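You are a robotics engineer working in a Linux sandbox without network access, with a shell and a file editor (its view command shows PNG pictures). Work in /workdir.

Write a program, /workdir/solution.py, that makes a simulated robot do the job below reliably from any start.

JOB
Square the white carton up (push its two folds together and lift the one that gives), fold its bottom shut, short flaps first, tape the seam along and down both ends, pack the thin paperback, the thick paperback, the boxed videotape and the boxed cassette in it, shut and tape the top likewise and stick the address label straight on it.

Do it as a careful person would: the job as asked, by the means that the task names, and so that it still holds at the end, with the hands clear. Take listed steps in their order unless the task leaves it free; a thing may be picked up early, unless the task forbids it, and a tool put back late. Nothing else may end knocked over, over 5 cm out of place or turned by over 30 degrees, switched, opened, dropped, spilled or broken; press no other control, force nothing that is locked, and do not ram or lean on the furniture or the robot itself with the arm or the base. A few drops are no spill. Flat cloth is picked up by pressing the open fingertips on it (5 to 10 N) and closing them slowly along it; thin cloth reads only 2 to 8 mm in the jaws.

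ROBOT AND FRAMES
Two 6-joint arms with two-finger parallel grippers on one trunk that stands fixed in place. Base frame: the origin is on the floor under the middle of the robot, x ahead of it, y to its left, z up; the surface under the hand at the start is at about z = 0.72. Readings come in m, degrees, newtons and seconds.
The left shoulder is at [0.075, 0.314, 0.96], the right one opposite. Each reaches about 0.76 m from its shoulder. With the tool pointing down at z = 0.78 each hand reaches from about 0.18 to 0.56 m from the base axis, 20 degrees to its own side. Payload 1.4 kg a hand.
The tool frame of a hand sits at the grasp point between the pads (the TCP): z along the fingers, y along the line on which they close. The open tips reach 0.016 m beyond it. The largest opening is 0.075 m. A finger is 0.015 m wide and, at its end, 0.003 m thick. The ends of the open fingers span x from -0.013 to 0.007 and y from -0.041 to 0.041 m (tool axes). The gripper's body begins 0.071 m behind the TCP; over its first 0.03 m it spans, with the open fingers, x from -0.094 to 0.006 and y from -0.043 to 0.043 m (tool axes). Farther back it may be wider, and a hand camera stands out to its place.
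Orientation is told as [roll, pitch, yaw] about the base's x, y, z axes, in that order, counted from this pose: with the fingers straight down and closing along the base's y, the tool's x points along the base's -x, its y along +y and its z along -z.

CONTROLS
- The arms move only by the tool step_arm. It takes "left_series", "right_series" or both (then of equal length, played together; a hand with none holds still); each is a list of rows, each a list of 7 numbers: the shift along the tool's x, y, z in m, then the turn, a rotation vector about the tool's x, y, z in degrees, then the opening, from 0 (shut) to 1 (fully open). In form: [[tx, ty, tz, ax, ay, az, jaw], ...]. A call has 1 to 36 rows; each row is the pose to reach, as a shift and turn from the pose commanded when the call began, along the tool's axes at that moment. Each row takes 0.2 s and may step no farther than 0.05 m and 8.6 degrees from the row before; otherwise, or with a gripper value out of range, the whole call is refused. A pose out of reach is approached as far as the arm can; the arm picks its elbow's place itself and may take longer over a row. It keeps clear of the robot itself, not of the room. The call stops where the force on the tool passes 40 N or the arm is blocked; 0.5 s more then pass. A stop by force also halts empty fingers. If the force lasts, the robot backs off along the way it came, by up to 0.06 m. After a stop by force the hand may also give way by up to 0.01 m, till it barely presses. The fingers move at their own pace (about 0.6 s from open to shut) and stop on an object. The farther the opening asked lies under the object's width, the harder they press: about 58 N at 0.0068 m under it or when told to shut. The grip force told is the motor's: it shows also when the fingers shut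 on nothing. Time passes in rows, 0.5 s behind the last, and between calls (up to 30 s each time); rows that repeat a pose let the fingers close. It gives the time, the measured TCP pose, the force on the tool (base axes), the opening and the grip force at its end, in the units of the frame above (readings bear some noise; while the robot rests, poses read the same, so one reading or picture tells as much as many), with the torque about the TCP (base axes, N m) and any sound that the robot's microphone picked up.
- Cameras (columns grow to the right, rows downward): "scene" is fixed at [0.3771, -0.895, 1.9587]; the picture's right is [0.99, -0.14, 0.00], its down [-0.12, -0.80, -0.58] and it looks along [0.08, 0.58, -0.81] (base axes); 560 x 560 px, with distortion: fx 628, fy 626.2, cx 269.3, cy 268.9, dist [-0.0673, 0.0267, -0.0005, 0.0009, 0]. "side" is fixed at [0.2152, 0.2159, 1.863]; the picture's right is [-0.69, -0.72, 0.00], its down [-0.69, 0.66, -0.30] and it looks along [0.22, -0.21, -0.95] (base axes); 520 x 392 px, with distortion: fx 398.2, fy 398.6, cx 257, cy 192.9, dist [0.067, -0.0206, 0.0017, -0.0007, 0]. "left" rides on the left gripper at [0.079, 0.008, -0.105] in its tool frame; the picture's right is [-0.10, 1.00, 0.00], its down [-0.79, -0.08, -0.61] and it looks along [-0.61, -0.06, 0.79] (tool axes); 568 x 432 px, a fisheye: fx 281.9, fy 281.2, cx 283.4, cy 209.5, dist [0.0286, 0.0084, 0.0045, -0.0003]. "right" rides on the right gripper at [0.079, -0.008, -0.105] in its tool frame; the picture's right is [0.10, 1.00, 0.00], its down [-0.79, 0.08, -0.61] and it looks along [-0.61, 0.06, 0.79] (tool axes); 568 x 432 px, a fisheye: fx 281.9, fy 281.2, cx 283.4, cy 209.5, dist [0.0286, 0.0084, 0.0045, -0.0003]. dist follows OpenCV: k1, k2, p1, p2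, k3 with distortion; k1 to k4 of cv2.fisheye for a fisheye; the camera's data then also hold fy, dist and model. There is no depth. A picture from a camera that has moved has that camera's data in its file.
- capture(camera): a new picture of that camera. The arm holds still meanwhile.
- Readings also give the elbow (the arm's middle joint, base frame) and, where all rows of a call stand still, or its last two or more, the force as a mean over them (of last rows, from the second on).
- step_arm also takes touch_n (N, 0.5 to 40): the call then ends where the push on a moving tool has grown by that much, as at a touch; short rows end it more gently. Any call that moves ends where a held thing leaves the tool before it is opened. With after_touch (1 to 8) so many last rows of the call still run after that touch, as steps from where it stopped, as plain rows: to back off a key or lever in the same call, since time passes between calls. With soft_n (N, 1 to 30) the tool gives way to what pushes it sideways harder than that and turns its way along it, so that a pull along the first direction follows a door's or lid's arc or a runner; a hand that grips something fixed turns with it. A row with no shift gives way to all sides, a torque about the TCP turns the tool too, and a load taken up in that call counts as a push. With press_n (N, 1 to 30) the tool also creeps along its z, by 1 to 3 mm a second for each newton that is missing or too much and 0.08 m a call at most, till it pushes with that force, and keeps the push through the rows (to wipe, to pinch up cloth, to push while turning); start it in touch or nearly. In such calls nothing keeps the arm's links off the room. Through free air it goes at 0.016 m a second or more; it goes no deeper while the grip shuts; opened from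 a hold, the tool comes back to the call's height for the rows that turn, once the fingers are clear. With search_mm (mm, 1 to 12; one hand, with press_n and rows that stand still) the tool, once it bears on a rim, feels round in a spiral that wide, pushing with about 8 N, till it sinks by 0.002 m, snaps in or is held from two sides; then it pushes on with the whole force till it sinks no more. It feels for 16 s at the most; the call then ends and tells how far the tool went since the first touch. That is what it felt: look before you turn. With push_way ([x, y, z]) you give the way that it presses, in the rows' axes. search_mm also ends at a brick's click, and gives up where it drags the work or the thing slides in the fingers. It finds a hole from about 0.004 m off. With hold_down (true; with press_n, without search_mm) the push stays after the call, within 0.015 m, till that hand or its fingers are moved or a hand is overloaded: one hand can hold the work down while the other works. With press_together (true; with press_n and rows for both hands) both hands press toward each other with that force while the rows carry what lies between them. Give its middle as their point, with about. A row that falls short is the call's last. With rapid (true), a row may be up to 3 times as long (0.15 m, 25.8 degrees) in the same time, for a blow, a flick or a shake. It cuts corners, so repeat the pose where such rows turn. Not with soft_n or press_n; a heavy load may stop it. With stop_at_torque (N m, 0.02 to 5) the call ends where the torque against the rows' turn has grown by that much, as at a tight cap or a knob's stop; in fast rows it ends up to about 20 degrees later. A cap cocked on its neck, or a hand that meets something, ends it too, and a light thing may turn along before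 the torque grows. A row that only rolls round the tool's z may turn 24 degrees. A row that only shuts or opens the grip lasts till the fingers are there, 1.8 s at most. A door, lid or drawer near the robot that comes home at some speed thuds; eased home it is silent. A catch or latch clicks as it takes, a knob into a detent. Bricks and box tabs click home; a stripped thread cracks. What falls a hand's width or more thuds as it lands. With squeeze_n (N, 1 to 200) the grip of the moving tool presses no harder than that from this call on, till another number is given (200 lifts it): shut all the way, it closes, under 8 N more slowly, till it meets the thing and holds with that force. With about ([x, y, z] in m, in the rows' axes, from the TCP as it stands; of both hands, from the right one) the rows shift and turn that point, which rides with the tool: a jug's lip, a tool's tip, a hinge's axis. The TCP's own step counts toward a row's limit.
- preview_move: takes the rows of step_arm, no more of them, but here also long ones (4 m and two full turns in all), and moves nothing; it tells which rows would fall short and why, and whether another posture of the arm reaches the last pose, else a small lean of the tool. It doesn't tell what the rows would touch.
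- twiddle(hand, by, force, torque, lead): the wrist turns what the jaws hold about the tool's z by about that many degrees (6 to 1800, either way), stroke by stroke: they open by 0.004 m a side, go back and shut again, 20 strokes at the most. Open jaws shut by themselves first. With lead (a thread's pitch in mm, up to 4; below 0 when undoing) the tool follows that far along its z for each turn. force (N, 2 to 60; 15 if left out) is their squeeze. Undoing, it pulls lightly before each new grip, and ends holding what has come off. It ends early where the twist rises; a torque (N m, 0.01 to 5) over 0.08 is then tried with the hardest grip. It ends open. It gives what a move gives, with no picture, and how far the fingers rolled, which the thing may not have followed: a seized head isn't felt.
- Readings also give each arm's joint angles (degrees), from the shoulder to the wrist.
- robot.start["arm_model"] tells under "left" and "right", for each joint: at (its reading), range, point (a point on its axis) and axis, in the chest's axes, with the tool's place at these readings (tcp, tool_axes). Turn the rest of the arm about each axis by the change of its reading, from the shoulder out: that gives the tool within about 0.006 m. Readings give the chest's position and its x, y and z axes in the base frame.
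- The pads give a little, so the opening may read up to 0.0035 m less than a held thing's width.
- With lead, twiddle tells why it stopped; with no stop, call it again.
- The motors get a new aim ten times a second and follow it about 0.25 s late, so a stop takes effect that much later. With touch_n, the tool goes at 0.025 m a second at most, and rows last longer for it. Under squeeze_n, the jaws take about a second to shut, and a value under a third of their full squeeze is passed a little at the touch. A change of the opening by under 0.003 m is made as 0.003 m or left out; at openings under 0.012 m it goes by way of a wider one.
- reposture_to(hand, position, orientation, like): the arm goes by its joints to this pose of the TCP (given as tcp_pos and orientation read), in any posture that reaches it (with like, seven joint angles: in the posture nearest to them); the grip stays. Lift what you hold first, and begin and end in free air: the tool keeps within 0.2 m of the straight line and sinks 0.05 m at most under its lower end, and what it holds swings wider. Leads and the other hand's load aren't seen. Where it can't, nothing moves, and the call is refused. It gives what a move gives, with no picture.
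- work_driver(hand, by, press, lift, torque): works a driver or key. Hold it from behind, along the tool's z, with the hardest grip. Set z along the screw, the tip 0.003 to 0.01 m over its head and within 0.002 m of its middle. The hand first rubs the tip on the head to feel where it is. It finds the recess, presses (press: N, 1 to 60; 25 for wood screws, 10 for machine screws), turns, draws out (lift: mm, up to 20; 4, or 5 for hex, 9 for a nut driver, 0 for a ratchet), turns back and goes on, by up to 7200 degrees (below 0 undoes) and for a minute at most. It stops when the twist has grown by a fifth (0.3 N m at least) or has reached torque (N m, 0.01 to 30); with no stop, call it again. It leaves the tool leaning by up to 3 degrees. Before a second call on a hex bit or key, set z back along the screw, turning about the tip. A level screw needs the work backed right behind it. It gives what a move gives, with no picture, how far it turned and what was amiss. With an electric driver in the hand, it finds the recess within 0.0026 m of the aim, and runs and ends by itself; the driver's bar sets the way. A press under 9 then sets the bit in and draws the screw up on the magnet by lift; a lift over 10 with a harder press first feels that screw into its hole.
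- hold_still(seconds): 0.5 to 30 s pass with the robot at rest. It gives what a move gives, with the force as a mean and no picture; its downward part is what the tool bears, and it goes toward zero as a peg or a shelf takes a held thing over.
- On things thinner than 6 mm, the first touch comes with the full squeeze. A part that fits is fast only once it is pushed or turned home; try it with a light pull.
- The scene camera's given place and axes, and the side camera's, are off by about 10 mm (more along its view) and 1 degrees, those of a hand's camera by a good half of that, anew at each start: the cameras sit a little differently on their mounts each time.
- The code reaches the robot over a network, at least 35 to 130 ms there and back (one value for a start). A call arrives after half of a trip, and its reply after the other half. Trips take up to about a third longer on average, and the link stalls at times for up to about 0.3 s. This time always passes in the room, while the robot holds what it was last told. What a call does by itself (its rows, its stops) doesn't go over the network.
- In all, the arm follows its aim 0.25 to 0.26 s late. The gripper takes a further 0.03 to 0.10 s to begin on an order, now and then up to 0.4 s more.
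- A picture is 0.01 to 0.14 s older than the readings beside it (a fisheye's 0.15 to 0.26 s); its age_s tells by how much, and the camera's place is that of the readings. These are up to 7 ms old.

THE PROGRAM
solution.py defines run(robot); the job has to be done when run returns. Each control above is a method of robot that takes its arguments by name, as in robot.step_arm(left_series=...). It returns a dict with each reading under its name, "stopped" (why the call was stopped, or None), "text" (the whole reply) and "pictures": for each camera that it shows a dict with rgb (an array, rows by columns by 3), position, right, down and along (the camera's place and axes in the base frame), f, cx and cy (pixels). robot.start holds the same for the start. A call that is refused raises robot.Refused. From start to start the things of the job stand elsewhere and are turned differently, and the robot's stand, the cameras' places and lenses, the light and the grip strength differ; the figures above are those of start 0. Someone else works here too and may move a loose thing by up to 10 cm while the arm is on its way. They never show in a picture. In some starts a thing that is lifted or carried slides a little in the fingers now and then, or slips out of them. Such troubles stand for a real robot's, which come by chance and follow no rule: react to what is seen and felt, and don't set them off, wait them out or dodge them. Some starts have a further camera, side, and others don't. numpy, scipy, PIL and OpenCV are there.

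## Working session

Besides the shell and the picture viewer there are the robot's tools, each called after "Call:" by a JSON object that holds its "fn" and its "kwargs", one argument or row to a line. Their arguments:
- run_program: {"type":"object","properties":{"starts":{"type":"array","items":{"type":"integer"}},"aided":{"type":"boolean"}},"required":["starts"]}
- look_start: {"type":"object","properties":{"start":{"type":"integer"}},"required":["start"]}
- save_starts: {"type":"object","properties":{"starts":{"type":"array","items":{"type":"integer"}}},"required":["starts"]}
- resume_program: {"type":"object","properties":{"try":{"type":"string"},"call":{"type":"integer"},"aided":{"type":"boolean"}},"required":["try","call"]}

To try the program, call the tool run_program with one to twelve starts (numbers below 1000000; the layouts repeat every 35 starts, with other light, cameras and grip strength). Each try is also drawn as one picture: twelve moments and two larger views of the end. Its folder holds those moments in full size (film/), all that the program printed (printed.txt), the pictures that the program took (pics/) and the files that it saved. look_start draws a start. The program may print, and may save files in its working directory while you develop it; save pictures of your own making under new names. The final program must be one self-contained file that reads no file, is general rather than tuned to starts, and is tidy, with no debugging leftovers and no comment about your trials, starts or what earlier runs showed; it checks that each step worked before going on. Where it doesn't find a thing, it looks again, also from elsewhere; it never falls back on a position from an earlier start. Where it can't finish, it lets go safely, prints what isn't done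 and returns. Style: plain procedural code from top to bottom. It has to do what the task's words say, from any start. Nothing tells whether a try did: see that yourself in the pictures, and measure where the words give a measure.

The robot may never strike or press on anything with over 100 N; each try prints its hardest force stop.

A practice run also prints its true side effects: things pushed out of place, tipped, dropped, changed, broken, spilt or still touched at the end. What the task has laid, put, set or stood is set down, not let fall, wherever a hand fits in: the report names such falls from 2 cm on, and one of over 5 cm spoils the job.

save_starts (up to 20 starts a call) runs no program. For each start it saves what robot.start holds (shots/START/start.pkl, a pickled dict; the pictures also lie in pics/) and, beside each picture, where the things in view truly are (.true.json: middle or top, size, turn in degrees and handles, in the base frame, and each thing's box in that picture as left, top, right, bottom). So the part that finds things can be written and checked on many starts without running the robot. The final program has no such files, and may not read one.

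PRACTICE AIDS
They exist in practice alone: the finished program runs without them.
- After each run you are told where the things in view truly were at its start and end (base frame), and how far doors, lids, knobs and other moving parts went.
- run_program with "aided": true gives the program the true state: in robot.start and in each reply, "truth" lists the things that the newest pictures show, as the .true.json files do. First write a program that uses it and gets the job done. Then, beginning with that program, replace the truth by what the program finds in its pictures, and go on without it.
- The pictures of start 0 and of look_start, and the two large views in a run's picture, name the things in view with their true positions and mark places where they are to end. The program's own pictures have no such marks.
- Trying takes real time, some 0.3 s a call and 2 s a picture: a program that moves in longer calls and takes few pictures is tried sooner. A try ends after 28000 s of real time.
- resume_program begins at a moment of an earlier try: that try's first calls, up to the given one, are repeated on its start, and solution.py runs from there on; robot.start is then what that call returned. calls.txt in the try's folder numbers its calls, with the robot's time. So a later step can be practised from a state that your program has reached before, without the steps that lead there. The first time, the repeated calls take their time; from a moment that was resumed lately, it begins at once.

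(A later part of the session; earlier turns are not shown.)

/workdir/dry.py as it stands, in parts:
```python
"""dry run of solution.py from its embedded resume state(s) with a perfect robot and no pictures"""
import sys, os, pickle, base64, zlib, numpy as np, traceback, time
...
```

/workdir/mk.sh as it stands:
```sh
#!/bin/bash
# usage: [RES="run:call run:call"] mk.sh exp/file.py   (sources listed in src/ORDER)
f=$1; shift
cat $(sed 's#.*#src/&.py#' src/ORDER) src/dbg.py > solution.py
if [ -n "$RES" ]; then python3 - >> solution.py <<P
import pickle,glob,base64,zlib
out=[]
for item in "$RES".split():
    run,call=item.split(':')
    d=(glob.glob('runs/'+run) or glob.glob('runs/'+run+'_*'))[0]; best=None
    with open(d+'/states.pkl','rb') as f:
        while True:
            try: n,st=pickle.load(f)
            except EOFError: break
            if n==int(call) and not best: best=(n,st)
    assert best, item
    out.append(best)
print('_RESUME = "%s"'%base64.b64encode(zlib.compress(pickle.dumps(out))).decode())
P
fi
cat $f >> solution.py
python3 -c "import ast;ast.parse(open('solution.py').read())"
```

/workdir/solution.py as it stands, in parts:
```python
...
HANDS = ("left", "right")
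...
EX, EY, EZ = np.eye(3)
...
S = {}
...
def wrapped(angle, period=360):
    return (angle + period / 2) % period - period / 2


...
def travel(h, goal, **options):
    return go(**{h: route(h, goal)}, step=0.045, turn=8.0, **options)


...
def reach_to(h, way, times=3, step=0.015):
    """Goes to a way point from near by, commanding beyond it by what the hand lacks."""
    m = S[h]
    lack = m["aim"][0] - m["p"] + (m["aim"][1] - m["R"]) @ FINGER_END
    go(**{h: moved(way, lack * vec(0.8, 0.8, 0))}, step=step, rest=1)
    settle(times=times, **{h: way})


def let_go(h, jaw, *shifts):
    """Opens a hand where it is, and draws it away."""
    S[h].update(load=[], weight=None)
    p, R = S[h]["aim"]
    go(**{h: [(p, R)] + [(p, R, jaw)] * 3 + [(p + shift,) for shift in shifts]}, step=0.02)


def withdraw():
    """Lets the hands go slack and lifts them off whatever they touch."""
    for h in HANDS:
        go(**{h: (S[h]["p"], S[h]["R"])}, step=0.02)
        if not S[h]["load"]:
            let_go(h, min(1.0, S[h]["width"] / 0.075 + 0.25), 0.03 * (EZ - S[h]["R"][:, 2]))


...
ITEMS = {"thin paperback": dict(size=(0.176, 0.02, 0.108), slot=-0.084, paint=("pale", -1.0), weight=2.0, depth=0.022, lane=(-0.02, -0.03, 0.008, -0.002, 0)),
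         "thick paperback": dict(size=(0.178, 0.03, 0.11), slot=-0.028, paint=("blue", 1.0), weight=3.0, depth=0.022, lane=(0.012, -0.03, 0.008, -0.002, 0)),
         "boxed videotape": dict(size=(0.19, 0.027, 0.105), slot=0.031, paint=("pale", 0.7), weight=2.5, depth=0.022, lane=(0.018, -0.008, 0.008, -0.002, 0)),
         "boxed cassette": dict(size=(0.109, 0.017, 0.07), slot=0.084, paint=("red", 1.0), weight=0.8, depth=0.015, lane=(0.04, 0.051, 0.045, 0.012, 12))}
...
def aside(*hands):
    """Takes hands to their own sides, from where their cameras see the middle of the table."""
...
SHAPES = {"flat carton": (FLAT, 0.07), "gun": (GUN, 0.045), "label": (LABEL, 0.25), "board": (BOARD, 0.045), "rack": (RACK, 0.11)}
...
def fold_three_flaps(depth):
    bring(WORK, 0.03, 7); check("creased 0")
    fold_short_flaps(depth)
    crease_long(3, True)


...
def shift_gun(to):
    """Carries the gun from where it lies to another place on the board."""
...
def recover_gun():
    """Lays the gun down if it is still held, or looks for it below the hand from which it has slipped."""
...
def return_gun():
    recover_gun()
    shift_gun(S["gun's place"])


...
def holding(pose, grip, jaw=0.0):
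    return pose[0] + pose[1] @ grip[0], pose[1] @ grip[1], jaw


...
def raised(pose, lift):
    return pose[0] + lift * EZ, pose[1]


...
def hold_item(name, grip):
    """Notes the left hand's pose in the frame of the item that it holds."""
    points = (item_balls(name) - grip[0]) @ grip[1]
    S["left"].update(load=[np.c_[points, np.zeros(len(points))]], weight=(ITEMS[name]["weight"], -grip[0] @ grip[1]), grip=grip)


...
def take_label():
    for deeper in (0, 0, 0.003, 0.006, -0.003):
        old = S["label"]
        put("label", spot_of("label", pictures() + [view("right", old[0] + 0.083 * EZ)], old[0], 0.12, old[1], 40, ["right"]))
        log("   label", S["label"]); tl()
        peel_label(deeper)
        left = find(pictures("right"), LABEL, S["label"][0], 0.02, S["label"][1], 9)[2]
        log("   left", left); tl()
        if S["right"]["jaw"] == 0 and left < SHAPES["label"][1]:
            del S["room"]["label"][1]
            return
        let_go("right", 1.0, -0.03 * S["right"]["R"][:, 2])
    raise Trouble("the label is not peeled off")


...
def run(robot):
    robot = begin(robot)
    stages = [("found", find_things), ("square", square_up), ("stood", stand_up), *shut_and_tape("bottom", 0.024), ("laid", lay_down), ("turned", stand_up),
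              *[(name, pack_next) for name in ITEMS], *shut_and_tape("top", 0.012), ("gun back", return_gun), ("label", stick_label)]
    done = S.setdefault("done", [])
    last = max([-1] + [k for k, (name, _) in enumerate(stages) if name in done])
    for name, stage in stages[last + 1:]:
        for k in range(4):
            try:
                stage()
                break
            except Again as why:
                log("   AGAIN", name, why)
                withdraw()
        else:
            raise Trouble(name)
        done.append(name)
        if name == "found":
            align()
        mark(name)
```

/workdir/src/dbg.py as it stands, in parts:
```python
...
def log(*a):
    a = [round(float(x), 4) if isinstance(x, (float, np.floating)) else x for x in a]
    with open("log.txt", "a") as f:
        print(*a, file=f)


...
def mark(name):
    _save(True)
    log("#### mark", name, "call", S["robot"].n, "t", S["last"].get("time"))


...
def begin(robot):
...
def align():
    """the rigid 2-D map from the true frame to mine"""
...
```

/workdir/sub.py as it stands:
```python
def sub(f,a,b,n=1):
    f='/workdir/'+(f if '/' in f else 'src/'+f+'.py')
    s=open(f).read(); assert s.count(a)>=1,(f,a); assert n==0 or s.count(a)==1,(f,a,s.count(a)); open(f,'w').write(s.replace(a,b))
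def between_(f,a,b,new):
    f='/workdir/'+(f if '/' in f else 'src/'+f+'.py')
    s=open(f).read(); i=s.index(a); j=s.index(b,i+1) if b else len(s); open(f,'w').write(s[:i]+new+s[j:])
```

```bash
cd /workdir && cat src/gun.py src/tape.py
```

```text
# ---------------------------------------------------------------- handling the tape gun

ROLL, ROLLER = vec(0.13, 0.027, 0.0235), vec(0.234, -0.033, 0.002)
GUN_BALLS = np.vstack([line((-0.05, 0, 0), (0.05, 0, 0), 6, 0.014), line((0.16, -0.02, 0), (0.228, -0.022, 0), 4, 0.025)]
                      + [[0.129 + 0.025 * cosd(a), 0.027 + 0.025 * sind(a), 0, 0.029] for a in range(0, 360, 45)])


def gun_grip(x, slope, side):
    """A hand's pose in the gun's frame; side is -1 where the hand's camera is over the tape roll."""
    return vec(x, 0, -0.004), axes((cosd(slope), 0, -sind(slope)), y=side * EY)


PLAIN_GRIP, TAPING_GRIP = gun_grip(0.018, 90, 1), gun_grip(0.04, 88, -1)


def over_gun(spot, grip, lift=0.0, jaw=0.0):
    R = rot(EZ, spot[1])
    return spot[0] + R @ grip[0] + (HANDLE - TABLE + lift) * EZ, R @ grip[1], jaw


def gun_balls(spot, lift=0.0):
    return np.c_[GUN_BALLS[:, :3] @ rot(EZ, spot[1]).T + spot[0] + (HANDLE - TABLE + lift) * EZ, GUN_BALLS[:, 3]]


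def parking():
    """A place on the board where the gun lies turned so far that the hand can also take it the other way round."""
    board, things = S["board"], obstacles("table", "gun", "board")

    def spot(x):
        return beside(board, x[0], x[1]), board[1] + x[2]

    def merit(x):
        rests = vec((0.1, 0.02), (0.15, 0.02)) @ rot(EZ, x[2])[:2, :2].T + x[:2]
        ways = [over_gun(spot(x), grip, lift, 0.6) for grip in (PLAIN_GRIP, TAPING_GRIP) for lift in (0, 0.06)]
        return min(gap(gun_balls(spot(x)), things), ease("right", ways, "table", "gun", "board"), (vec(0.165, 0.13) - np.abs(rests)).min(),
                   0.02 if x[2] > 0 else 0.015)
    starts = [(x, y, yaw) for x, y in ((-0.19, -0.03), (-0.19, 0.0), (-0.17, 0.02)) for yaw in (35, 50, 65, 80)]
    starts += [(x, y, yaw) for x, y in ((0, 0.1), (0.04, 0.1), (-0.04, 0.12)) for yaw in (-50, -65, -80)]
    x, room = search(merit, starts, (0.015, 0.015, 6), 200)
    log("   parking", x, room)
    return spot(x)


def gun_load(at, R):
    return np.c_[(GUN_BALLS[:, :3] - at) @ R, GUN_BALLS[:, 3]]


def hold_gun(at, R):
    """Notes the hand's pose in the frame of the gun that it holds."""
    S["grip"] = at, R
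    S["right"].update(load=[gun_load(at, R)], weight=(4.5, (vec(0.11, 0.01, 0) - at) @ R))


def see_gun():
    """Notes how far the gun has slid and tipped in the fingers, by the edges of its tape roll in the hand's camera."""
    cam, hand, (at, R) = unmasked(look("right")), S["right"], S["grip"]
    warm = np.clip(cv2.GaussianBlur(paint(cam, "warm"), (0, 0), 1.5), 0, 0.7)
    rings = ROLL + vec(0.0392, 0.0368, 0.0548, 0.0572)[:, None, None] * np.array([(cosd(a), sind(a), 0) for a in range(100, 261, 4)])

    def merit(x):
        values, seen = sample(cam, warm, project(cam, hand["p"] + (rings - at - (x[0], x[1], 0)) @ rot(EY, x[2]) @ R @ hand["R"].T))
        return ((values[::2] - values[1::2]) * (seen[::2] & seen[1::2])).mean()
    x, contrast = search(merit, [(x / 1000, 0, pitch) for x in range(-24, 9, 2) for pitch in range(-24, 7, 2)], (0.001, 0.001, 0.7), 200)
    log("   see gun", np.round(x * (1000, 1000, 1), 1), contrast, hand["width"])
    if contrast > 0.2:
        hold_gun(at + x[0] * EX, rot(EY, x[2]) @ R)


def room_at_gun(spot, grip):
    return ease("right", [over_gun(spot, grip, lift, 0.64) for lift in (0, 0.04)], "table", "board", "gun")


def drag_gun(shift):
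    """Slides the gun with the fingertips pressed on the middle of its tape roll."""
    hub, R = beside(S["gun"], *ROLL[:2], 0.786 - TABLE), rot(EZ, S["gun"][1]) @ rot(EY, -15) @ DOWN
    travel("right", finger(hub + 0.03 * EZ, R, 0))
    reach_to("right", finger(hub + 0.008 * EZ, R, 0))
    go(right=[leaning("right", finger(hub + part * shift, R, 0), 8 * part * unit(shift) - 12 * EZ) for part in (0, 0.3, 1)], step=0.008, rest=1)
    show("dragged", ["right"])
    go(right=[(S["right"]["p"], R), (S["right"]["p"] + 0.05 * EZ,)])
    put("gun", (S["gun"][0] + shift, S["gun"][1]))


def take_gun(grip):
    """Grips the gun's handle, and notes how the gun lies in the hand."""
    hand = S["right"]
    for _ in range(6):
        old = S["gun"]
        travel("right", over_gun(old, grip, 0.1, 1.0), rest=1)
        put("gun", spot_of("gun", pictures("right"), old[0], 0.12, old[1], 40, ["right"]))
        at, yaw = spot = S["gun"]
        log("   room at gun", room_at_gun(spot, grip))
        if grip is TAPING_GRIP and room_at_gun(spot, grip) < 0:
            raise Again("the tape gun lies the wrong way")
        if np.linalg.norm(at - old[0]) > 0.02 or abs(wrapped(yaw - old[1])) > 8:
            continue
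        if room_at_gun(spot, grip) < 0:
            drag_gun(max((rot(EZ, a) @ vec(0.03, 0, 0) for a in range(0, 360, 30)), key=lambda shift: room_at_gun((at + shift, yaw), grip)))
            continue
        for lift in (0.04, 0.0):
            reach_to("right", over_gun(spot, grip, lift, 0.64))
        go(right=(None, None, 0), rest=2, squeeze_n=200)
        x, _, z = (hand["p"] - at - (HANDLE - TABLE) * EZ) @ rot(EZ, yaw)
        if 0.016 < hand["width"] < 0.028 and z < 0.006:
            hold_gun(vec(x, 0, z), axes((hand["R"][:, 2] @ rot(EZ, yaw)) * vec(1, 0, 1), y=grip[1][:, 1]))
            S.setdefault("gun's place", spot)
            del S["room"]["gun"]
            tg("taken")
            return
        let_go("right", 0.6, 0.08 * EZ)
    raise Trouble("the tape gun is not gripped")


def lay_gun(spot):
    go(right=[over_gun(spot, S["grip"], 0.025), over_gun(spot, S["grip"], -0.002)], step=0.008, rest=1)
    let_go("right", 0.6, 0.1 * EZ)
    put("gun", spot)


def park_held_gun():
    see_gun()
    travel("right", over_gun(S["parking"], S["grip"], 0.07), rest=1)
    see_gun()
    lay_gun(S["parking"])


def shift_gun(to):
    """Carries the gun from where it lies to another place on the board."""
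    take_gun(PLAIN_GRIP)
    at, yaw = S["gun"]
    spots = [(at + t * (to[0] - at), yaw + t * wrapped(to[1] - yaw)) for t in np.linspace(0, 1, 7)]
    lift = max((0.025, 0.09), key=lambda z: min(ease("right", [over_gun(spot, S["grip"], z) for spot in spots[1:-1]], "table", "board"), 0.008))
    go(right=[over_gun(spot, S["grip"], lift) for spot in spots], step=0.02)
    snap("right"); tg("carried %g" % lift)
    lay_gun(to)


def recover_gun():
    """Lays the gun down if it is still held, or looks for it below the hand from which it has slipped."""
    if S["right"]["load"]:
        park_held_gun()
    if "gun" not in S["room"]:
        hand, (at, R) = S["right"], S["grip"]
        R = hand["R"] @ R.T
        below = (hand["p"] - R @ at) * vec(1, 1, 0) + TABLE * EZ
        put("gun", spot_of("gun", pictures() + [view("right", below)], below, 0.25, hands=["right"]))


def park_gun():
    recover_gun()
    if "parking" not in S:
        S["parking"] = parking()
    if room_at_gun(S["gun"], TAPING_GRIP) < 0.003:
        shift_gun(S["parking"])


def return_gun():
    recover_gun()
    shift_gun(S["gun's place"])


# ---------------------------------------------------------------- taping

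ON_WALL, ON_TOP = LONG / 2 + CARD + 0.012, CARD + 0.012


def gun_way(d, z, slant, grip=None):
    """The way point that puts the roller's middle at a point by the rim; the handle leans by slant along the seam."""
    (seam, _, up), grip = S["carton"]["R"].T, grip or S["grip"]
    x, y = -up * cosd(slant) - seam * sind(slant), -seam * cosd(slant) + up * sind(slant)
    R = np.column_stack([x, y, np.cross(x, y)])
    return rim_at(d, 0, z) + R @ (grip[0] - ROLLER), R @ grip[1], 0.0


def roller_now():
    hand, c = S["right"], S["carton"]
    return (hand["p"] + hand["R"] @ S["grip"][1].T @ (ROLLER - S["grip"][0]) - rim_at()) @ c["R"]


def roll(*steps, hold=(), step=0.008):
    """Leads the roller through steps (d, z, slant, push along the seam, push upward), and tells what was heard.
    What the roller then lacks, other than toward the card that it presses on, is added to later steps."""
    R, ways = S["carton"]["R"], []
    for d, z, slant, along, up in steps:
        ways.append(leaning("right", moved(gun_way(d, z, slant), R @ S["trim"]), R @ vec(along, 0, up), rim_at(d, 0, z)))
    reply = go(right=ways, left=list(hold) or S["hold"], step=step, turn=6, rest=1)
    S["hold"] = (S["hold"], *hold)[-1]
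    see_gun()
    if reply["stopped"]:
        S["trim"] = 0.5 * S["trim"]
    else:
        lack = (vec(d, 0, z) - roller_now()) * (along == 0, 1, up == 0)
        S["trim"] = np.clip(S["trim"] + np.clip(0.7 * lack, -0.008, 0.008), -0.02, 0.02)
    report(steps[-1])
    return reply["text"].partition("heard:")[2]


def side_hold(force, above=0.0, jaw=0.0):
    """The left hand bearing on the far long flap, clear of the gun's track."""
    R = axes(S["carton"]["R"] @ rot(EZ, 150) @ vec(sind(68), 0, -cosd(68)), x=-EZ) @ rot(EZ, -79)
    return leaning("left", finger(rim_at(0.085, -0.062, CARD + above), R, jaw), force)


def room_to_tape():
    """The least room that the right arm with the gun would have in its joints, and to the left arm."""
    hold, gun, least = arm_balls("left", *side_hold(-14 * EZ)), gun_load(*TAPING_GRIP), 1.0
    for point in ((-0.175, -0.045, -59), (0.14, -0.014, 56), (ON_WALL, -0.055, 56)):
        p, R, _ = gun_way(*point, TAPING_GRIP)
        balls = np.vstack([arm_balls("right", p, R, 0.3), np.c_[p + gun[:, :3] @ R.T, gun[:, 3]]])
        least = min(least, solve("right", p, R)[1] / 700, between(hold, balls))
    return least


def fetch_gun():
    """Brings the gun to the carton's far end; if it slides or tips in the fingers on the way, it is laid down and taken anew."""
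    def held_well():
        see_gun()
        at, R = S["grip"]
        return abs(at[0] - TAPING_GRIP[0][0]) < 0.013 and np.linalg.norm(rotvec(R @ TAPING_GRIP[1].T)) < 10
    for _ in range(4):
        take_gun(TAPING_GRIP)
        go(right=over_gun(S["gun"], S["grip"], 0.1), step=0.02, rest=1)
        if held_well():
            travel("right", gun_way(-0.175, -0.045, -59), rest=1)
            if held_well():
                return
        park_held_gun()
    raise Trouble("the tape gun doesn't stay in the fingers")


def tape_far_end():
    seam = S["carton"]["R"][:, 0]
    S["trim"], S["hold"] = np.zeros(3), on_both(90, -18 * EZ)
    roll((-0.145, -0.055, -59, 0, 0))
    roll((-ON_WALL, -0.055, -59, 0, 0), (-ON_WALL, -0.055, -59, 4, 0), hold=[S["hold"], on_both(90, -18 * EZ - 3 * seam)])
    roll((-ON_WALL, -0.025, -59, 4, 0))
    roll((-ON_WALL, 0.003, -58, 3.5, 0))
    roll((-0.135, 0.008, -56, 0, 0), (-0.13, 0.03, -40, 0, 0), (-0.102, 0.033, 0, 0, 0), hold=[on_both(90, -18 * EZ)], step=0.015)


def tape_along():
    """Rolls along the seam; half way, the left hand moves from the seam to the side."""
    for d in (-0.1, -0.092, -0.084):
        roll((d, 0.033, 0, 0, 0), (d, ON_TOP, 0, 0, 0), (d, ON_TOP, 0, 0, -4))
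        if roller_now()[0] > -0.112:
            break
        roll((-0.125, 0.035, 0, 0, 0))
    for d in (-0.07, -0.03, 0.015):
        roll((d, ON_TOP, 3, 0, -4))
    go(left=[on_both(90, 0 * EZ, 0.01, 0.085), on_both(90, 0 * EZ, 0.035, 0.13)])
    travel("left", side_hold(0 * EZ, 0.035))
    S["hold"] = side_hold(-14 * EZ)
    go(left=[side_hold(0 * EZ, 0.004), S["hold"]], step=0.012, rest=1)
    watch(); check("hold", ["left"]); mark("hold")
    for d, slant in ((0.06, 12), (0.11, 20)):
        roll((d, ON_TOP, slant, 0, -4))


def tape_near_end():
    """Rolls down the near end, and tips the gun till its blade cuts the tape."""
    roll((0.112, 0.028, 24, 0, 0), (0.138, 0.022, 42, 0, 0), (0.14, -0.014, 56, 0, 0), step=0.015)
    roll((ON_WALL, -0.014, 56, 0, 0), (ON_WALL, -0.014, 56, -4, 0), hold=[S["hold"], side_hold(-14 * EZ + 2.5 * S["carton"]["R"][:, 0])])
    for z in (-0.035, -0.055):
        roll((ON_WALL, z, 56, -4, 0))
    for slant in (28, 20, 12):
        heard = roll((ON_WALL, -0.055, slant + 16, -3, 0), (ON_WALL, -0.055, slant, -3, 0))
        heard += roll((0.145, -0.055, slant, 0, 0), hold=[side_hold(-14 * EZ)])
        if "snap" in heard:
            break
    roll((0.15, -0.045, 30, 0, 0), (0.145, 0.04, 20, 0, 0), (-0.04, 0.08, 0, 0, 0), step=0.02)
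    free = side_hold(0 * EZ, 0.012, 0.1)
    go(left=[side_hold(0 * EZ, 0.004), free, moved(free, 0.03 * (EZ - 2 * free[1][:, 2]))], step=0.015)


def brown(points, out):
    """The part of some points on a face of the carton, of those in view, at which tape shows in the last pictures."""
    shown = seen = np.zeros(len(points), bool)
    across = vec(-0.05, 0, 0.05)[:, None] * S["carton"]["R"][:, 1]
    for cam in S["cams"]:
        values, clear = sample(cam, paint(cam, "warm"), project(cam, points[:, None] + across))
        clear = clear.all(1) & (unit(cam["at"] - points[0]) @ out > 0.2)
        shown, seen = shown | clear & (values[:, 1] - values[:, ::2].min(1) > 0.3), seen | clear
    return shown.sum() / seen.sum() if seen.any() else None


def tape_seam():
    """Lays one strip up the far end, along the seam and down the near end."""
    park_gun(); mark("parked")
    hold_shut(); mark("held")
    fetch_gun()
    tape_far_end()
    tape_along()
    tape_near_end()
    park_held_gun()
    locate(); check("off")
    seam, _, up = S["carton"]["R"].T
    parts = [brown(np.array([rim_at(d, 0, CARD) for d in np.linspace(-0.1, 0.1, 21)]), up)]
    parts += [brown(np.array([rim_at(side * (LONG / 2 + CARD), 0, z) for z in np.linspace(-0.036, -0.008, 8)]), side * seam) for side in (-1, 1)]
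    log("   brown", parts)
    if any(part is not None and part < 0.7 for part in parts) or S["carton"]["flaps"][0, 1::2].min() < 70:
        raise Again("the tape doesn't lie along the seam and down both ends")
```

```bash
cd /workdir && cat src/pack.py src/fold.py
```

```text
# ---------------------------------------------------------------- taking items from the rack

def item_balls(name):
    """Points round both faces of an item, from its middle."""
    ring = np.array([(x, y, z) for x in (-1, -0.5, 0, 0.5, 1) for y in (-1, 1) for z in (-1, -0.33, 0.33, 1) if 1 in (abs(x), abs(z))])
    return ring * ITEMS[name]["size"] / 2


def item_grip(name, lean, from_end, depth=None):
    """The left hand's pose in an item's frame: on its spine, leaning toward its far end."""
    length, _, height = ITEMS[name]["size"]
    R = axes((-sind(lean), 0, -cosd(lean)), x=EX)
    return vec(from_end - length / 2, 0, height / 2 - (depth or ITEMS[name]["depth"])) - R @ FINGER_END, R


def holding(pose, grip, jaw=0.0):
    return pose[0] + pose[1] @ grip[0], pose[1] @ grip[1], jaw


def held_pose(grip):
    R = S["left"]["R"] @ grip[1].T
    return S["left"]["p"] - R @ grip[0], R


def raised(pose, lift):
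    return pose[0] + lift * EZ, pose[1]


def in_rack(name, rack, side=0):
    item = ITEMS[name]
    return beside(rack, 0, item["slot"], RACK_FLOOR - TABLE + item["size"][2] / 2), rot(EZ, rack[1] + side)


def best_grip(name, racks, grips):
    """The side and the grip that suit an item at these places of the rack, and the degrees of room that they leave the joints."""
    def room(side, grip):
        return min(solve("left", *holding(raised(in_rack(name, rack, side), z), grip)[:2])[1] for rack in racks for z in (0, 0.03))
    return max(((side, grip, min(10.0, float(room(side, grip)))) for grip in grips for side in (0, 180)), key=lambda choice: choice[2])


def packing_grip(name, rack):
    return best_grip(name, [rack], [item_grip(name, lean, from_end) for lean, from_end in ((33, 0.028), (36, 0.025), (40, 0.021))])


def see_rack():
    """Finds the rack anew by the items that are still in it."""
    for _ in range(3):
        old = S["rack"]
        middle = np.mean([in_rack(name, old)[0] for name in S["racked"]], 0)
        cams = [view("left", middle + 0.03 * EZ, 0, 0.28)] + pictures()
        put_rack(spot_of("rack", cams, old[0], 0.12, old[1], 45, ["left"]))
        if np.linalg.norm(S["rack"][0] - old[0]) < 0.04:
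            break


def grip_item(name, side, grip, wary=True):
    """Grips an item in the rack, and gives the hand's pose in its frame; None if the item isn't there."""
    thick, hand, rack, pose = ITEMS[name]["size"][1], S["left"], S["rack"], in_rack(name, S["rack"], side)
    jaw = (thick + 0.02) / 0.075
    travel("left", holding((pose[0] + pose[1] @ vec(0.02, 0, 0.07), pose[1]), grip, jaw), rest=1)
    cams = pictures("left")
    if wary and has_moved("rack", rack, cams, 1.15):
        return None
    if (name, side) in S.setdefault("spines", {}):
        (at, _), likeness = recognise(cams[-1], name, S["spines"][name, side], [(pose[0], pose[1] @ rot(EZ, a)) for a in (-2, 0, 2)], 25)
        log("   along", name, np.round(1000 * (at - pose[0]) @ pose[1]), likeness)
        pose = pose[0] + (likeness > 0.55) * ((at - pose[0]) @ pose[1][:, 0]) * pose[1][:, 0], pose[1]
    else:
        S["spines"][name, side] = lettering(cams[-1], name, pose)
    go(left=[holding(raised(pose, z), grip, jaw) for z in (0.04, 0.025, 0.015, 0.008, 0.004)], step=0.015, rest=1)
    settle(times=6, left=holding(pose, grip, jaw))
    go(left=(None, None, 0), rest=2, squeeze_n=200)
    log("   gripped", name, hand["width"], np.round(1000 * (pose[1].T @ (hand["p"] - pose[0]) - grip[0])), np.round(rotvec(pose[1].T @ hand["R"] @ grip[1].T)))
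    if abs(hand["width"] - thick + 0.001) < 0.003:
        return (hand["p"] - pose[0]) @ pose[1] * vec(1, 0, 1), axes(hand["R"][:, 2] @ pose[1] * vec(1, 0, 1), x=EX)
    go(left=[(None, None, jaw)] * 2 + [holding(raised(pose, 0.07), grip, jaw)])
    return None


def place_for_rack(names, home):
    """The place nearest to its own at which the rack offers these items to the left hand."""
    things = obstacles("table", "rack", *ITEMS)
    for size, turn, pull in sorted((abs(pull) / 0.05 + (turn / 20) ** 2, turn, pull) for turn in range(-20, 21, 5) for pull in np.arange(-12, 13) / 100):
        spot = beside(home, 0, pull), home[1] + turn
        corners = np.array([(*beside(spot, x, y, 0.02), 0) for x in (-0.1, 0, 0.1) for y in (-0.1, 0, 0.1)])
        if all(packing_grip(name, spot)[2] > (7 if size else 3) for name in names) and (size == 0 or gap(corners, things) > 0.01):
            return spot
    return home


def move_rack(to, wary):
    """Drags the rack by the videotape."""
    name, start = "boxed videotape", S["rack"]
    side, grip, _ = best_grip(name, [start, to], [item_grip(name, lean, 0.095, 0.033) for lean in (15, 25, 5, 35, -5)])
    grip = grip_item(name, side, grip, wary)
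    if grip:
        first, last = held_pose(grip), in_rack(name, to, side)
        across = last[1][:, 1] * ((last[0] - first[0]) @ last[1][:, 1])
        force, twist, n = 5 * across / max(np.linalg.norm(across), 0.01), 0.0, 2 + int(np.linalg.norm(across) / 0.015)
        for k in range(1, n + 4):
            at, R = blend(first, last, min(1.0, k / n))
            go(left=leaning("left", holding((at + 0.005 * EZ, rot(EZ, twist) @ R), grip), force, at - 0.04 * EZ), step=0.008, turn=3, rest=1)
            now = held_pose(grip)
            lack, lag = (at - now[0]) @ R[:, 1], rotvec(R @ now[1].T)[2]
            force, twist = R[:, 1] * np.clip(force @ R[:, 1] + 200 * lack, -16, 16), np.clip(twist + 0.7 * lag, -14, 14)
            log("   drag", np.round(1000 * (at - now[0]) @ R), np.round(rotvec(R @ now[1].T) @ R), np.round(force, 1), twist, S["left"]["width"])
            if k >= n and abs(lack) < 0.004 and abs(lag) < 3:
                break
        pose = vec(*now[0][:2], first[0][2]), rot(EZ, heading(now[1][:, 0]))
        go(left=[holding(pose, grip, jaw) for jaw in (0, 0, 0.62, 0.62, 0.62)] + [holding(raised(pose, 0.07), grip, 0.62)], step=0.015)
        put_rack(to)
        S["rack moved"] = True
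    see_rack()
    ti("moved"); log(S["rack"], to)


def offer(names):
    """Brings the rack to where these items can be taken, as near to its own place as can be."""
    put_rack(S["rack"])
    see_rack()
    for k in range(4):
        if not S.get("rack moved"):
            S["rack's place"] = S["rack"]
        to = place_for_rack(names, S["rack's place"])
        near = np.linalg.norm(to[0] - S["rack"][0]) < 0.025 and abs(wrapped(to[1] - S["rack"][1])) < 12
        if near and all(packing_grip(name, S["rack"])[2] > 3 for name in names):
            return
        move_rack(to, k == 0)


def hold_item(name, grip):
    """Notes the left hand's pose in the frame of the item that it holds."""
    points = (item_balls(name) - grip[0]) @ grip[1]
    S["left"].update(load=[np.c_[points, np.zeros(len(points))]], weight=(ITEMS[name]["weight"], -grip[0] @ grip[1]), grip=grip)


def see_item(name):
    """Notes how far the held item has slid and tipped in the fingers, by its spine in the hand's camera."""
    cam, (at, R), tip, hand = unmasked(look("left")), held_pose(S["left"]["grip"]), finger_now("left"), S["left"]
    same = recognise(cam, name, S["held spine"], [(at, R)], 1)[1]
    log("   in hand", same)
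    if same < 0.7:
        poses = [(tip + R @ (rot(EY, pitch) @ ((at - tip) @ R) + z * EZ), R @ rot(EY, pitch)) for pitch in range(-6, 33, 2) for z in np.arange(-8, 3) / 500]
        pose, likeness = recognise(cam, name, S["held spine"], poses, 15)
        log("   slid", likeness, np.round(1000 * (pose[0] - at) @ R), np.round(rotvec(R.T @ pose[1])))
        if likeness > max(0.5, same + 0.15):
            hold_item(name, ((hand["p"] - pose[0]) @ pose[1], pose[1].T @ hand["R"]))


# ---------------------------------------------------------------- packing

OVER_FLAPS = HIGH + FLAP + 0.014


def in_carton(name, d, m, lift, pitch=0.0, tilt=0.0):
    """An item's pose with its lowest corner that far over the carton's floor."""
    R = rot(EX, tilt) @ rot(EY, pitch)
    return rim_at(d, m, CARD - HIGH + lift + np.abs(R[2]) @ ITEMS[name]["size"] / 2), S["carton"]["R"] @ R


def lead(poses, step=0.015):
    """Leads the held item through poses, and gives what it then lacks; that is added to later poses."""
    (shift, turn), grip = S["trim"], S["left"]["grip"]
    go(left=[holding((at + shift, turned(turn) @ R), grip) for at, R in poses], step=step, turn=5, rest=1)
    at, R = held_pose(grip)
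    S["trim"] = np.clip(shift + 0.6 * (poses[-1][0] - at), -0.015, 0.015), np.clip(turn + 0.6 * rotvec(poses[-1][1] @ R.T), -5, 5)
    Rc = S["carton"]["R"]
    log("   L", S["robot"].n, "want", np.round(1000 * (poses[-1][0] - rim_at(0, 0, CARD - HIGH)) @ Rc), "err", np.round(1000 * (at - poses[-1][0]) @ Rc), np.round(rotvec(R @ poses[-1][1].T) @ Rc, 1), "F", np.round(S["left"]["force"] @ Rc), "w", S["left"]["width"])
    return poses[-1][0] - at


def take_item(name):
    """Lifts an item out of the rack."""
    put_rack(S["rack"])
    for k in range(5):
        grip = grip_item(name, *packing_grip(name, S["rack"])[:2], k != 1)
        if grip:
            break
        see_rack()
    else:
        raise Trouble(f"the {name} is not gripped")
    pose = held_pose(grip)
    S["held spine"] = lettering(unmasked(look("left")), name, pose)
    hold_item(name, grip)
    del S["room"][name]
    back = unit((S["left"]["shoulder"] - pose[0]) * vec(1, 1, 0)) @ pose[1][:, 0] * pose[1][:, 0]
    go(left=[holding(raised(pose, 0.04), grip), holding((pose[0] + 0.15 * EZ + 0.05 * back, pose[1]), grip)], step=0.02, rest=1)
    see_item(name)


def way_down(name, m, lifts, nudge=0.0):
    """Poses of the held item over the carton's floor, at which it and the hand keep equally clear of both ends."""
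    (length, _, height), (at, R) = ITEMS[name]["size"], S["left"]["grip"]
    balls = np.vstack([hand_balls(0.3), WRIST])
    x, _, z = (at + balls[:, :3] @ R.T).T
    low = z + height / 2 < HIGH + 0.055
    d = nudge - (min(-length / 2, (x - balls[:, 3])[low].min()) + max(length / 2, (x + balls[:, 3])[low].max())) / 2
    pitch = 47 - heading(-R[::-2, 2])
    return [in_carton(name, np.interp(z, (0.09, OVER_FLAPS), (d, d / 2)), m, z, np.interp(z, (0.06, OVER_FLAPS), (0, pitch)), ITEMS[name]["lane"][4]) for z in lifts]


def pack_next():
    """Stands the next item in the carton beside the others, and shoves them up to the far wall with it."""
    name, hand = S["racked"][0], S["left"]
    first, last, low, end, _ = ITEMS[name]["lane"]
    if len(S["racked"]) % 2 == 0:
        offer(S["racked"][:2])
    bring(WORK, 0.02, 7)
    take_item(name)
    for nudge in (0, -0.006, 0.006, 0):
        for _ in range(3):
            travel("left", holding(way_down(name, first, [OVER_FLAPS])[0], hand["grip"]), rest=1)
            if watch("right"):
                break
        see_item(name)
        check("over"); ti("over", [name], 1); log("      held", np.round(1000 * (held_pose(hand["grip"])[0] - rim_at(0, 0, CARD - HIGH)) @ S["carton"]["R"]), round(rotvec(S["carton"]["R"].T @ held_pose(hand["grip"])[1])[1])); mark("over")
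        S["trim"] = np.zeros(3), np.zeros(3)
        lead(way_down(name, first, [OVER_FLAPS], nudge))
        if all(lead(way_down(name, first, lifts, nudge))[2] > -0.016 for lifts in ([0.16], [0.12], [0.09], [0.06], [low])):
            break
        height = (held_pose(hand["grip"])[0] - rim_at(0, 0, CARD - HIGH))[2] - ITEMS[name]["size"][2] / 2
        go(left=[holding(pose, hand["grip"]) for pose in way_down(name, first, np.linspace(height, OVER_FLAPS, 6), nudge)], step=0.015)
    else:
        raise Trouble(f"the {name} doesn't go into the carton")
    lead(way_down(name, last, (low, max(end, 0.006)), nudge), 0.006)
    lead(way_down(name, last, [end], nudge), 0.006)
    jaw = (ITEMS[name]["size"][1] + 0.01) / 0.075
    let_go("left", jaw)
    S["racked"].remove(name)
    go(left=[holding(pose, hand["grip"], jaw) for pose in way_down(name, last, (0.03, 0.06), nudge) + way_down(name, last / 2, (0.11, 0.16))], step=0.015)
    snap(); ti("off", [n for n in ITEMS if n not in S["racked"]], 1)


# ---------------------------------------------------------------- folding an end shut

def rim_at(d=0.0, m=0.0, z=0.0):
    """A point told from the middle of the carton's upper rim, along and across the seam."""
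    c = S["carton"]
    return c["at"] + c["R"] @ vec(d, m, HIGH / 2 + z)


def on_flap(k, angle, up_by, off=0.0, clear=0.0):
    hinge, along, up, out = flap(S["carton"], k, angle)
    return hinge + up_by * up + (off if k in (0, 3) else -off) * along + (CARD + clear) * out


def pinch(k, angle, lean, off, up_by, jaw):
    """The way point at which the fingers straddle a flap, leaning in its plane toward the robot."""
    _, along, up, out = flap(S["carton"], k, angle)
    along = along if k in (0, 3) else -along
    return on_flap(k, angle, up_by, off, -CARD / 2), axes(-cosd(lean) * up - sind(lean) * along, x=cosd(lean) * along - sind(lean) * up), jaw


def tilted(yaw, along, across):
    """Tool axes that lean along and across the seam."""
    R = S["carton"]["R"]
    return axes(-R @ vec(math.tan(math.radians(along)), math.tan(math.radians(across)), 1), x=R @ rot(EZ, yaw) @ EX)


def short_pinch(k, angle, up_by=0.068, jaw=0.0):
    return pinch(k, angle, 32, -0.002, up_by, jaw)


def take_flap(h, k, ways, squeeze):
    """Pinches a flap; ways gives the way points before it and round it for the flap's angle."""
    for _ in range(3):
        before, there = ways(S["carton"]["flaps"][0, k])
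        go(**{h: [before, there]}, step=0.02, rest=1)
        settle(times=k % 2, **{h: there})
        go(**{h: (None, None, 0)}, rest=2, squeeze_n=squeeze)
        log("   flap", k, S[h]["width"])
        if 0.001 < S[h]["width"] < 0.012:
            return S["carton"]["flaps"][0, k]
        go(**{h: [there] * 3 + [before]})
        watch(*HANDS)
    raise Trouble("a flap is not gripped")


def crease_short(k):
    """The right hand bends a short flap in till it stays aslant, and keeps hold of it."""
    def ways(angle):
        return short_pinch(k, angle, 0.125, 0.6), short_pinch(k, angle, jaw=0.6)
    approach(right=ways(S["carton"]["flaps"][0, k])[0])
    angle = take_flap("right", k, ways, 40)
    go(right=[short_pinch(k, a) for a in (10, 20, 30, 40) if a > angle] + [short_pinch(k, 50)], rest=10)
    go(right=[short_pinch(k, a) for a in (37, 24)], rest=1)
    S["carton"]["flaps"][0, k] = 24


def crease_near_flap():
    bring(WORK)
    crease_short(0)
    go(right=[short_pinch(0, 24, jaw=0.3), short_pinch(0, 24, jaw=0.6), short_pinch(0, 24, 0.125, 0.6)])


def fold_short_flaps(depth):
    """Ends with the right hand's open fingertips holding both short flaps down by this depth."""
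    crease_short(2)
    watch("left"); check("creased 2")

    def push(angle, force, clear=0.0):
        way = finger(on_flap(0, angle, np.interp(angle, (30, 60, 100), (0.06, 0.056, 0.048)), 0, clear),
                     tilted(0, np.interp(angle, (30, 95), (42, 55)), 0), 0)
        return leaning("left", way, -force * flap(S["carton"], 0, angle)[3])

    def bear(force):
        return leaning("left", finger(on_flap(0, 106, 0.044), tilted(0, 74, 0), 0), -force * EZ, rim_at(0.105))
    travel("left", push(20, 0, 0.025))
    go(left=[push(*step) for step in ((25, 0), (40, 2), (55, 3.5), (70, 4.5), (85, 5.5), (100, 6))] + [bear(6), moved(bear(13), -0.004 * EZ)], step=0.012)
    watch(flaps=(100, 0, 24, 0)); check("bear", ["left"])

    def press(angle, lean, force, off=0.0, jaw=0.6):
        R, out = short_pinch(2, lean)[1], flap(S["carton"], 2, angle)[3]
        return leaning("right", finger(on_flap(2, angle, 0.056, off, 0.0023), R, jaw, np.sign(R[:, 1] @ flap(S["carton"], 2, lean)[3])), -force * out)
    go(right=[press(26, 24, 0, 0, jaw) for jaw in (0.2, 0.4, 0.6)] + [press(*step) for step in (
        (40, 24, 2), (55, 20, 3.5), (70, 14, 5, 0.005), (85, 7, 5, 0.01), (100, 0, 5, 0.012), (120, 0, 5, 0.012))], step=0.012, rest=15)
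    watch(flaps=(100, 0, 110, 0)); check("pressed", ["right"])
    go(right=[plug(-0.006, 0.6, -0.035), plug(-0.006, 0.8, -0.018), plug(-0.006, 1, -0.003)], step=0.008)
    watch(); check("slid", ["right"])
    settle(right=plug(-0.006))
    go(right=moved(S["right"]["aim"] + (1,), (0.006 - depth) * EZ))
    go(left=[moved(bear(0), 0.02 * EZ), finger(rim_at(0.1, 0, 0.04), tilted(0, 55, 0), 0), finger(rim_at(0.16, 0, 0.05), tilted(0, 55, 0), 0)])
    watch(); check("plugged", ["right"])


def plug(z, jaw=1.0, d=0.0, m=0.018):
    return finger(rim_at(d, m, z), tilted(90, 0, 22), jaw)


def crease_long(k, plugged=False):
    """Bends a long flap over the short ones till it stays aslant; a right hand that holds these down draws out meanwhile."""
    lean = next((lean for lean in (76, 73, 70) if solve("left", *pinch(k, 78, lean, 0.104, 0.058, 0)[:2])[1] > 0), 67)

    def way(angle, jaw=0.0, off=0.104):
        return pinch(k, angle, lean, off, 0.058, jaw)
    if not plugged:
        approach(left=way(S["carton"]["flaps"][0, k], 0.5, 0.17))
    angle = take_flap("left", k, lambda a: (way(a, 0.5, 0.17), way(a, 0.5)), 200)
    go(left=[way(a) for a in (10, 20, 30, 40) if a > angle] + [way(54)])
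    if plugged:
        go(right=[plug(0), plug(0.03, 0.5, 0, 0.024), plug(0.1, 0, 0, 0.048)])
        aside("right")
    go(left=[way(a) for a in (62, 70, 78)])
    log("   lean", lean); snap(); check("78", ["left"])
    note(S["robot"].hold_still(seconds=15))
    go(left=[way(a) for a in (66, 55, 44)] + [way(44, 0.4)] * 2 + [way(44, 0.4, 0.175)])
    S["carton"]["flaps"][0, [0, 2, k]] = 88, 88, 40
    put_carton(S["carton"])


def fold_three_flaps(depth):
    bring(WORK, 0.03, 7); check("creased 0")
    fold_short_flaps(depth)
    crease_long(3, True)


def crease_long_flaps():
    """Creases the long flaps till both lean in so far that one open hand spans the gap."""
    for least in (34, 34, 33, 31, 29):
        bring(TAPING, 0.04, 8, room_to_tape); check("creased")
        k = min((1, 3), key=lambda k: S["carton"]["flaps"][0, k])
        if S["carton"]["flaps"][0, k] > least:
            return
        crease_long(k)
    raise Trouble("a long flap doesn't stay bent")


def hold_shut():
    crease_long_flaps()
    approach(left=on_both(44, 0 * EZ, 0.055, 0.15))
    go(left=on_both(44, 0 * EZ, 0.055))
    reach_to("left", on_both(44, 0 * EZ, 0.02), 1)
    go(left=[on_both(angle, -force * EZ) for angle, force in ((44, 0), (55, 4), (66, 9), (78, 14), (90, 18))], step=0.012)
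    watch("right", flaps=(90, 88, 90, 88)); check("held", ["left"])
    _, across, height = (finger_now("left") - rim_at()) @ S["carton"]["R"]
    if abs(across) > 0.006 or height > 0.012:
        go(left=[on_both(44, 0 * EZ), on_both(44, 0 * EZ, 0.055)])
        S["carton"]["flaps"][0, 1::2] = 40
        raise Again("the long flaps are not both held down")


def on_both(angle, force, above=0.0, d=0.05):
    """The left hand with a fingertip on each long flap."""
    jaw = min(1.0, (0.0768 - 0.053 * sind(angle)) / 0.04)
    return leaning("left", finger(rim_at(d, 0, 0.053 * cosd(angle) + 0.003 + above), tilted(0, 60, 0), jaw), force)
```

```bash
cd /workdir && cat > src/main.py <<'E'


# ---------------------------------------------------------------- the job

def shut_and_tape(end, depth):
    return [(f"crease the near {end} flap", crease_near_flap), (f"fold the short {end} flaps", lambda: fold_three_flaps(depth)),
            (f"fold the long {end} flaps", crease_long_flaps), (f"tape the {end}", tape_seam)]


STEPS = [("find the things", find_things), ("square the carton up", square_up), ("stand the carton bottom up", stand_up),
         *shut_and_tape("bottom", 0.024), ("lay the carton down", lay_down), ("stand the carton on its bottom", stand_up),
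         *[(f"pack the {name}", pack_next) for name in ITEMS], *shut_and_tape("top", 0.012),
         ("put the tape gun back", return_gun), ("stick the label on", stick_label)]


def attempt(step):
    """Does a step, and begins it anew as long as that may help."""
    for tries_left in (3, 2, 1, 0):
        try:
            return step()
        except Again as why:
            log("   AGAIN", why)
            if not tries_left:
                raise
            withdraw()


def give_up():
    """Sets down what the hands hold, and takes them clear."""
    for step in (withdraw, return_item, lambda: "gun's place" in S and return_gun(), lambda: aside(*HANDS)):
        try:
            step()
        except (Trouble, S["robot"].Refused) as why:
            print(f"While letting go: {why}.")


def run(robot):
    begin(robot)
    for k, (name, step) in enumerate(STEPS):
        if skip(k): continue
        try:
            attempt(step)
        except (Trouble, robot.Refused) as why:
            log("   TROUBLE", why)
            print(f"Stopped: {why}. Not done: {', '.join(name for name, _ in STEPS[k:])}.")
            return give_up()
        passed(k, name)
    print("The carton is packed, taped and labelled.")
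E
cat >> src/dbg.py <<'E'


def skip(k):
    return k < len(S.setdefault("done", []))


def passed(k, name):
    S["done"].append(name)
    if k == 0:
        align()
    mark(name)
E
cat > /tmp/e.py <<'E'
exec(open('/workdir/sub.py').read())
sub('label','left < SHAPES["label"][1]','left < 0.2')
sub('pack','''    hold_item(name, grip)
    del S["room"][name]''','''    hold_item(name, grip)
    S["slot"] = pose
    del S["room"][name]''')
sub('pack','def way_down(','''def return_item():
    """Stands an item that is still held back in the rack."""
    if S["left"]["load"]:
        travel("left", holding(raised(S["slot"], 0.15), S["left"]["grip"]))
        for lift in (0.035, 0.0):
            reach_to("left", holding(raised(S["slot"], lift), S["left"]["grip"]))
        let_go("left", 0.65, 0.08 * EZ)


def way_down(''')
sub('gun','''    recover_gun()
    shift_gun(S["gun's place"])''','''    recover_gun()
    at, yaw = S["gun's place"]
    if np.linalg.norm(S["gun"][0] - at) > 0.015 or abs(wrapped(S["gun"][1] - yaw)) > 8:
        shift_gun((at, yaw))''')
E
python3 /tmp/e.py
cat > final.py <<'E'
"""builds the tidy solution.py: the sources without the debugging statements"""
import ast,re,sys
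DEBUG=set("log show snap tt tg ti tl check mark report align passed".split())
text="".join(open(f'src/{n}.py').read() for n in open('src/ORDER').read().split()+['main'])
text=text.replace("        if skip(k): continue\n","")
lines=text.split("\n"); cuts=[]
for node in ast.walk(ast.parse(text)):
    if isinstance(node,ast.Expr) and isinstance(node.value,ast.Call) and getattr(node.value.func,'id','') in DEBUG:
        assert node.lineno==node.end_lineno, node.lineno
        cuts.append((node.lineno-1,node.col_offset,node.end_col_offset))
for i,a,b in sorted(cuts,reverse=True):
    l=lines[i]; head,tail=l[:a],l[b:]
    if head.strip(): lines[i]=head.rstrip().rstrip(';')+tail
    else: lines[i]=head+tail.lstrip('; ') if tail.strip() else None
text="\n".join(l for l in lines if l is not None)
text=re.sub(r"except Again as why:\n(\s+)if not","except Again:\n\\1if not",text)
tree=ast.parse(text)
used={n.id for n in ast.walk(tree) if isinstance(n,ast.Name) and isinstance(n.ctx,ast.Load)}
print("unused:",[n.name for n in tree.body if isinstance(n,(ast.FunctionDef,ast.ClassDef)) and n.name not in used and n.name!='run'], "debug left:",used&(DEBUG|{'truth','skip','mine'}))
head=open('src/head.txt').read()
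open('solution.py','w').write(head+text)
print(len((head+text).split("\n")),"lines")
E
echo '"""Squares a carton up, shuts and tapes its bottom, packs four things in it, shuts and tapes its top and labels it."""' > src/head.txt
python3 final.py; ./mk.sh src/main.py; cat dry.py | head -60; grep -n "snap(" src/*.py | grep -v dbg
```

```text
unused: [] debug left: set()
2179 lines
"""dry run of solution.py from its embedded resume state(s) with a perfect robot and no pictures"""
import sys, os, pickle, base64, zlib, numpy as np, traceback, time
os.makedirs('/tmp/dry', exist_ok=True); src = open('/workdir/solution.py').read(); os.chdir('/tmp/dry')
def dry(k):
    G = {}; exec(compile(src, '/workdir/solution.py', 'exec'), G); S = G['S']
    sts = pickle.loads(zlib.decompress(base64.b64decode(G['_RESUME'])))
    if k >= len(sts): return False
    n, st = sts[k]; warn = {}
    def where():
        return '<'.join(f"{f.name}:{f.lineno}" for f in traceback.extract_stack()[::-1] if f.filename.endswith('solution.py') and f.name not in ('play', 'go', 'call', 'run', '<lambda>', 'travel', '<listcomp>', '<dictcomp>'))[:70]
    class R:
        Refused = RuntimeError
        start = st['last']; t = st['last']['time']; calls = 0; pics = 0
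        def reply(s):
            r = dict(stopped=None, text='heard: rip snap', time=round(s.t, 1)); s.calls += 1
            for h in G['HANDS']:
                q = np.zeros(7); q[G['JOINTS']] = S[h]['sent']
                r.update({h + '_joint angles': q, h + '_width': max(S[h]['jaw'] * 0.075, 0.022 if "take_gun" in where() or S[h]["load"] else G["ITEMS"][next(f for f, _ in traceback.walk_stack(None) if f.f_code.co_name == "grip_item").f_locals["name"]]["size"][1] - 0.002 if "grip_item" in where() else 0.003), h + '_wrist_force': np.zeros(3)})
            return r
        def step_arm(s, left_series=None, right_series=None, **o):
            for h, rows in (('left', left_series), ('right', right_series)):
                if rows:
                    a = np.array([[0] * 7] + rows); d = np.diff(a, axis=0)
                    assert np.isfinite(a).all() and len(rows) <= 36 and np.linalg.norm(d[:, :3], axis=1).max() <= 0.05 and 0 <= a[:, 6].min() and a[:, 6].max() <= 1, rows
                    if max(np.linalg.norm(G['rotvec'](G['turned'](p[3:6]).T @ G['turned'](q[3:6]))) for p, q in zip(a, a[1:])) > 8.6: warn[where()] = 'TURN'
            s.t += 0.5 + 0.2 * len(left_series or right_series); return s.reply()
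        def hold_still(s, seconds): s.t += seconds; return s.reply()
    wr = G['within_reach']
    play = G['play']
    def played(tracks, **o):
        for h, tr in tracks.items():
            room = min(G['solve'](h, p, Rr)[1] for p, Rr, j in tr)
            g = {name: min(G['gap'](G['arm_balls'](h, p, Rr, j), b) for p, Rr, j in tr[::2]) for name, b in S['room'].items() if name not in ('carton', 'table') and b}
            near = min(g, key=g.get)
            if room < 4.5 or g[near] < 0.004: warn[where() + ' ' + h[0]] = f"room {room:.0f} {near} {g[near]*1000:.0f}"
        ends = {h: tracks[h][-1] if h in tracks else S[h]['aim'] + (S[h]['jaw'],) for h in G['HANDS']}
        b = G['between'](*[G['arm_balls'](h, *w) for h, w in ends.items()])
        if b < 0.012: warn[where() + ' arms'] = f"{b*1000:.0f}"
        return play(tracks, **o)
    r = R()
    def look(name): r.pics += 1; return dict(name=name)
    G.update(play=played, look=look, has_moved=lambda *a, **k: False, fit_carton=lambda cams, c, **k: dict(c, seen=0.9),
             spot_of=lambda name, cams, centre, reach, yaw=0, *a, **k: (G['vec'](centre[0], centre[1], 0.72), yaw), log=lambda *a: print(*a) if os.environ.get("V") and "~~" not in str(a[0]) else None, check=lambda *a, **k: None, tt=lambda *a: None, tg=lambda *a: None, ti=lambda *a, **k: None, report=lambda *a: None, true_grip=lambda: S["grip"])
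    if os.path.exists('/workdir/dry_extra.py'): exec(open('/workdir/dry_extra.py').read(), G)
    t = time.time()
    try: G['run'](r)
    except Exception: print(''.join(traceback.format_exc().splitlines(True)[-7:]))
    for w, v in warn.items(): print('  ', w, v)
    print(f"dry {k}: calls {r.calls} pictures {r.pics} sim {r.t:.0f}s cpu {time.time() - t:.0f}s done {S.get('done')}")
    return True
k = 0
while dry(k): k += 1
src/fold.py:113:    log("   lean", lean); snap(); check("78", ["left"])
src/gun.py:136:    snap("right"); tg("carried %g" % lift)
src/label.py:37:    go(right=moved(shut, S["right"]["aim"][0] - lifting[-1][0]), rest=2, squeeze_n=200); show("shut", ["right"]); snap(); tl()
src/label.py:75:    snap("left"); snap(); tl(1)
src/pack.py:243:    snap(); ti("off", [n for n in ITEMS if n not in S["racked"]], 1)
```

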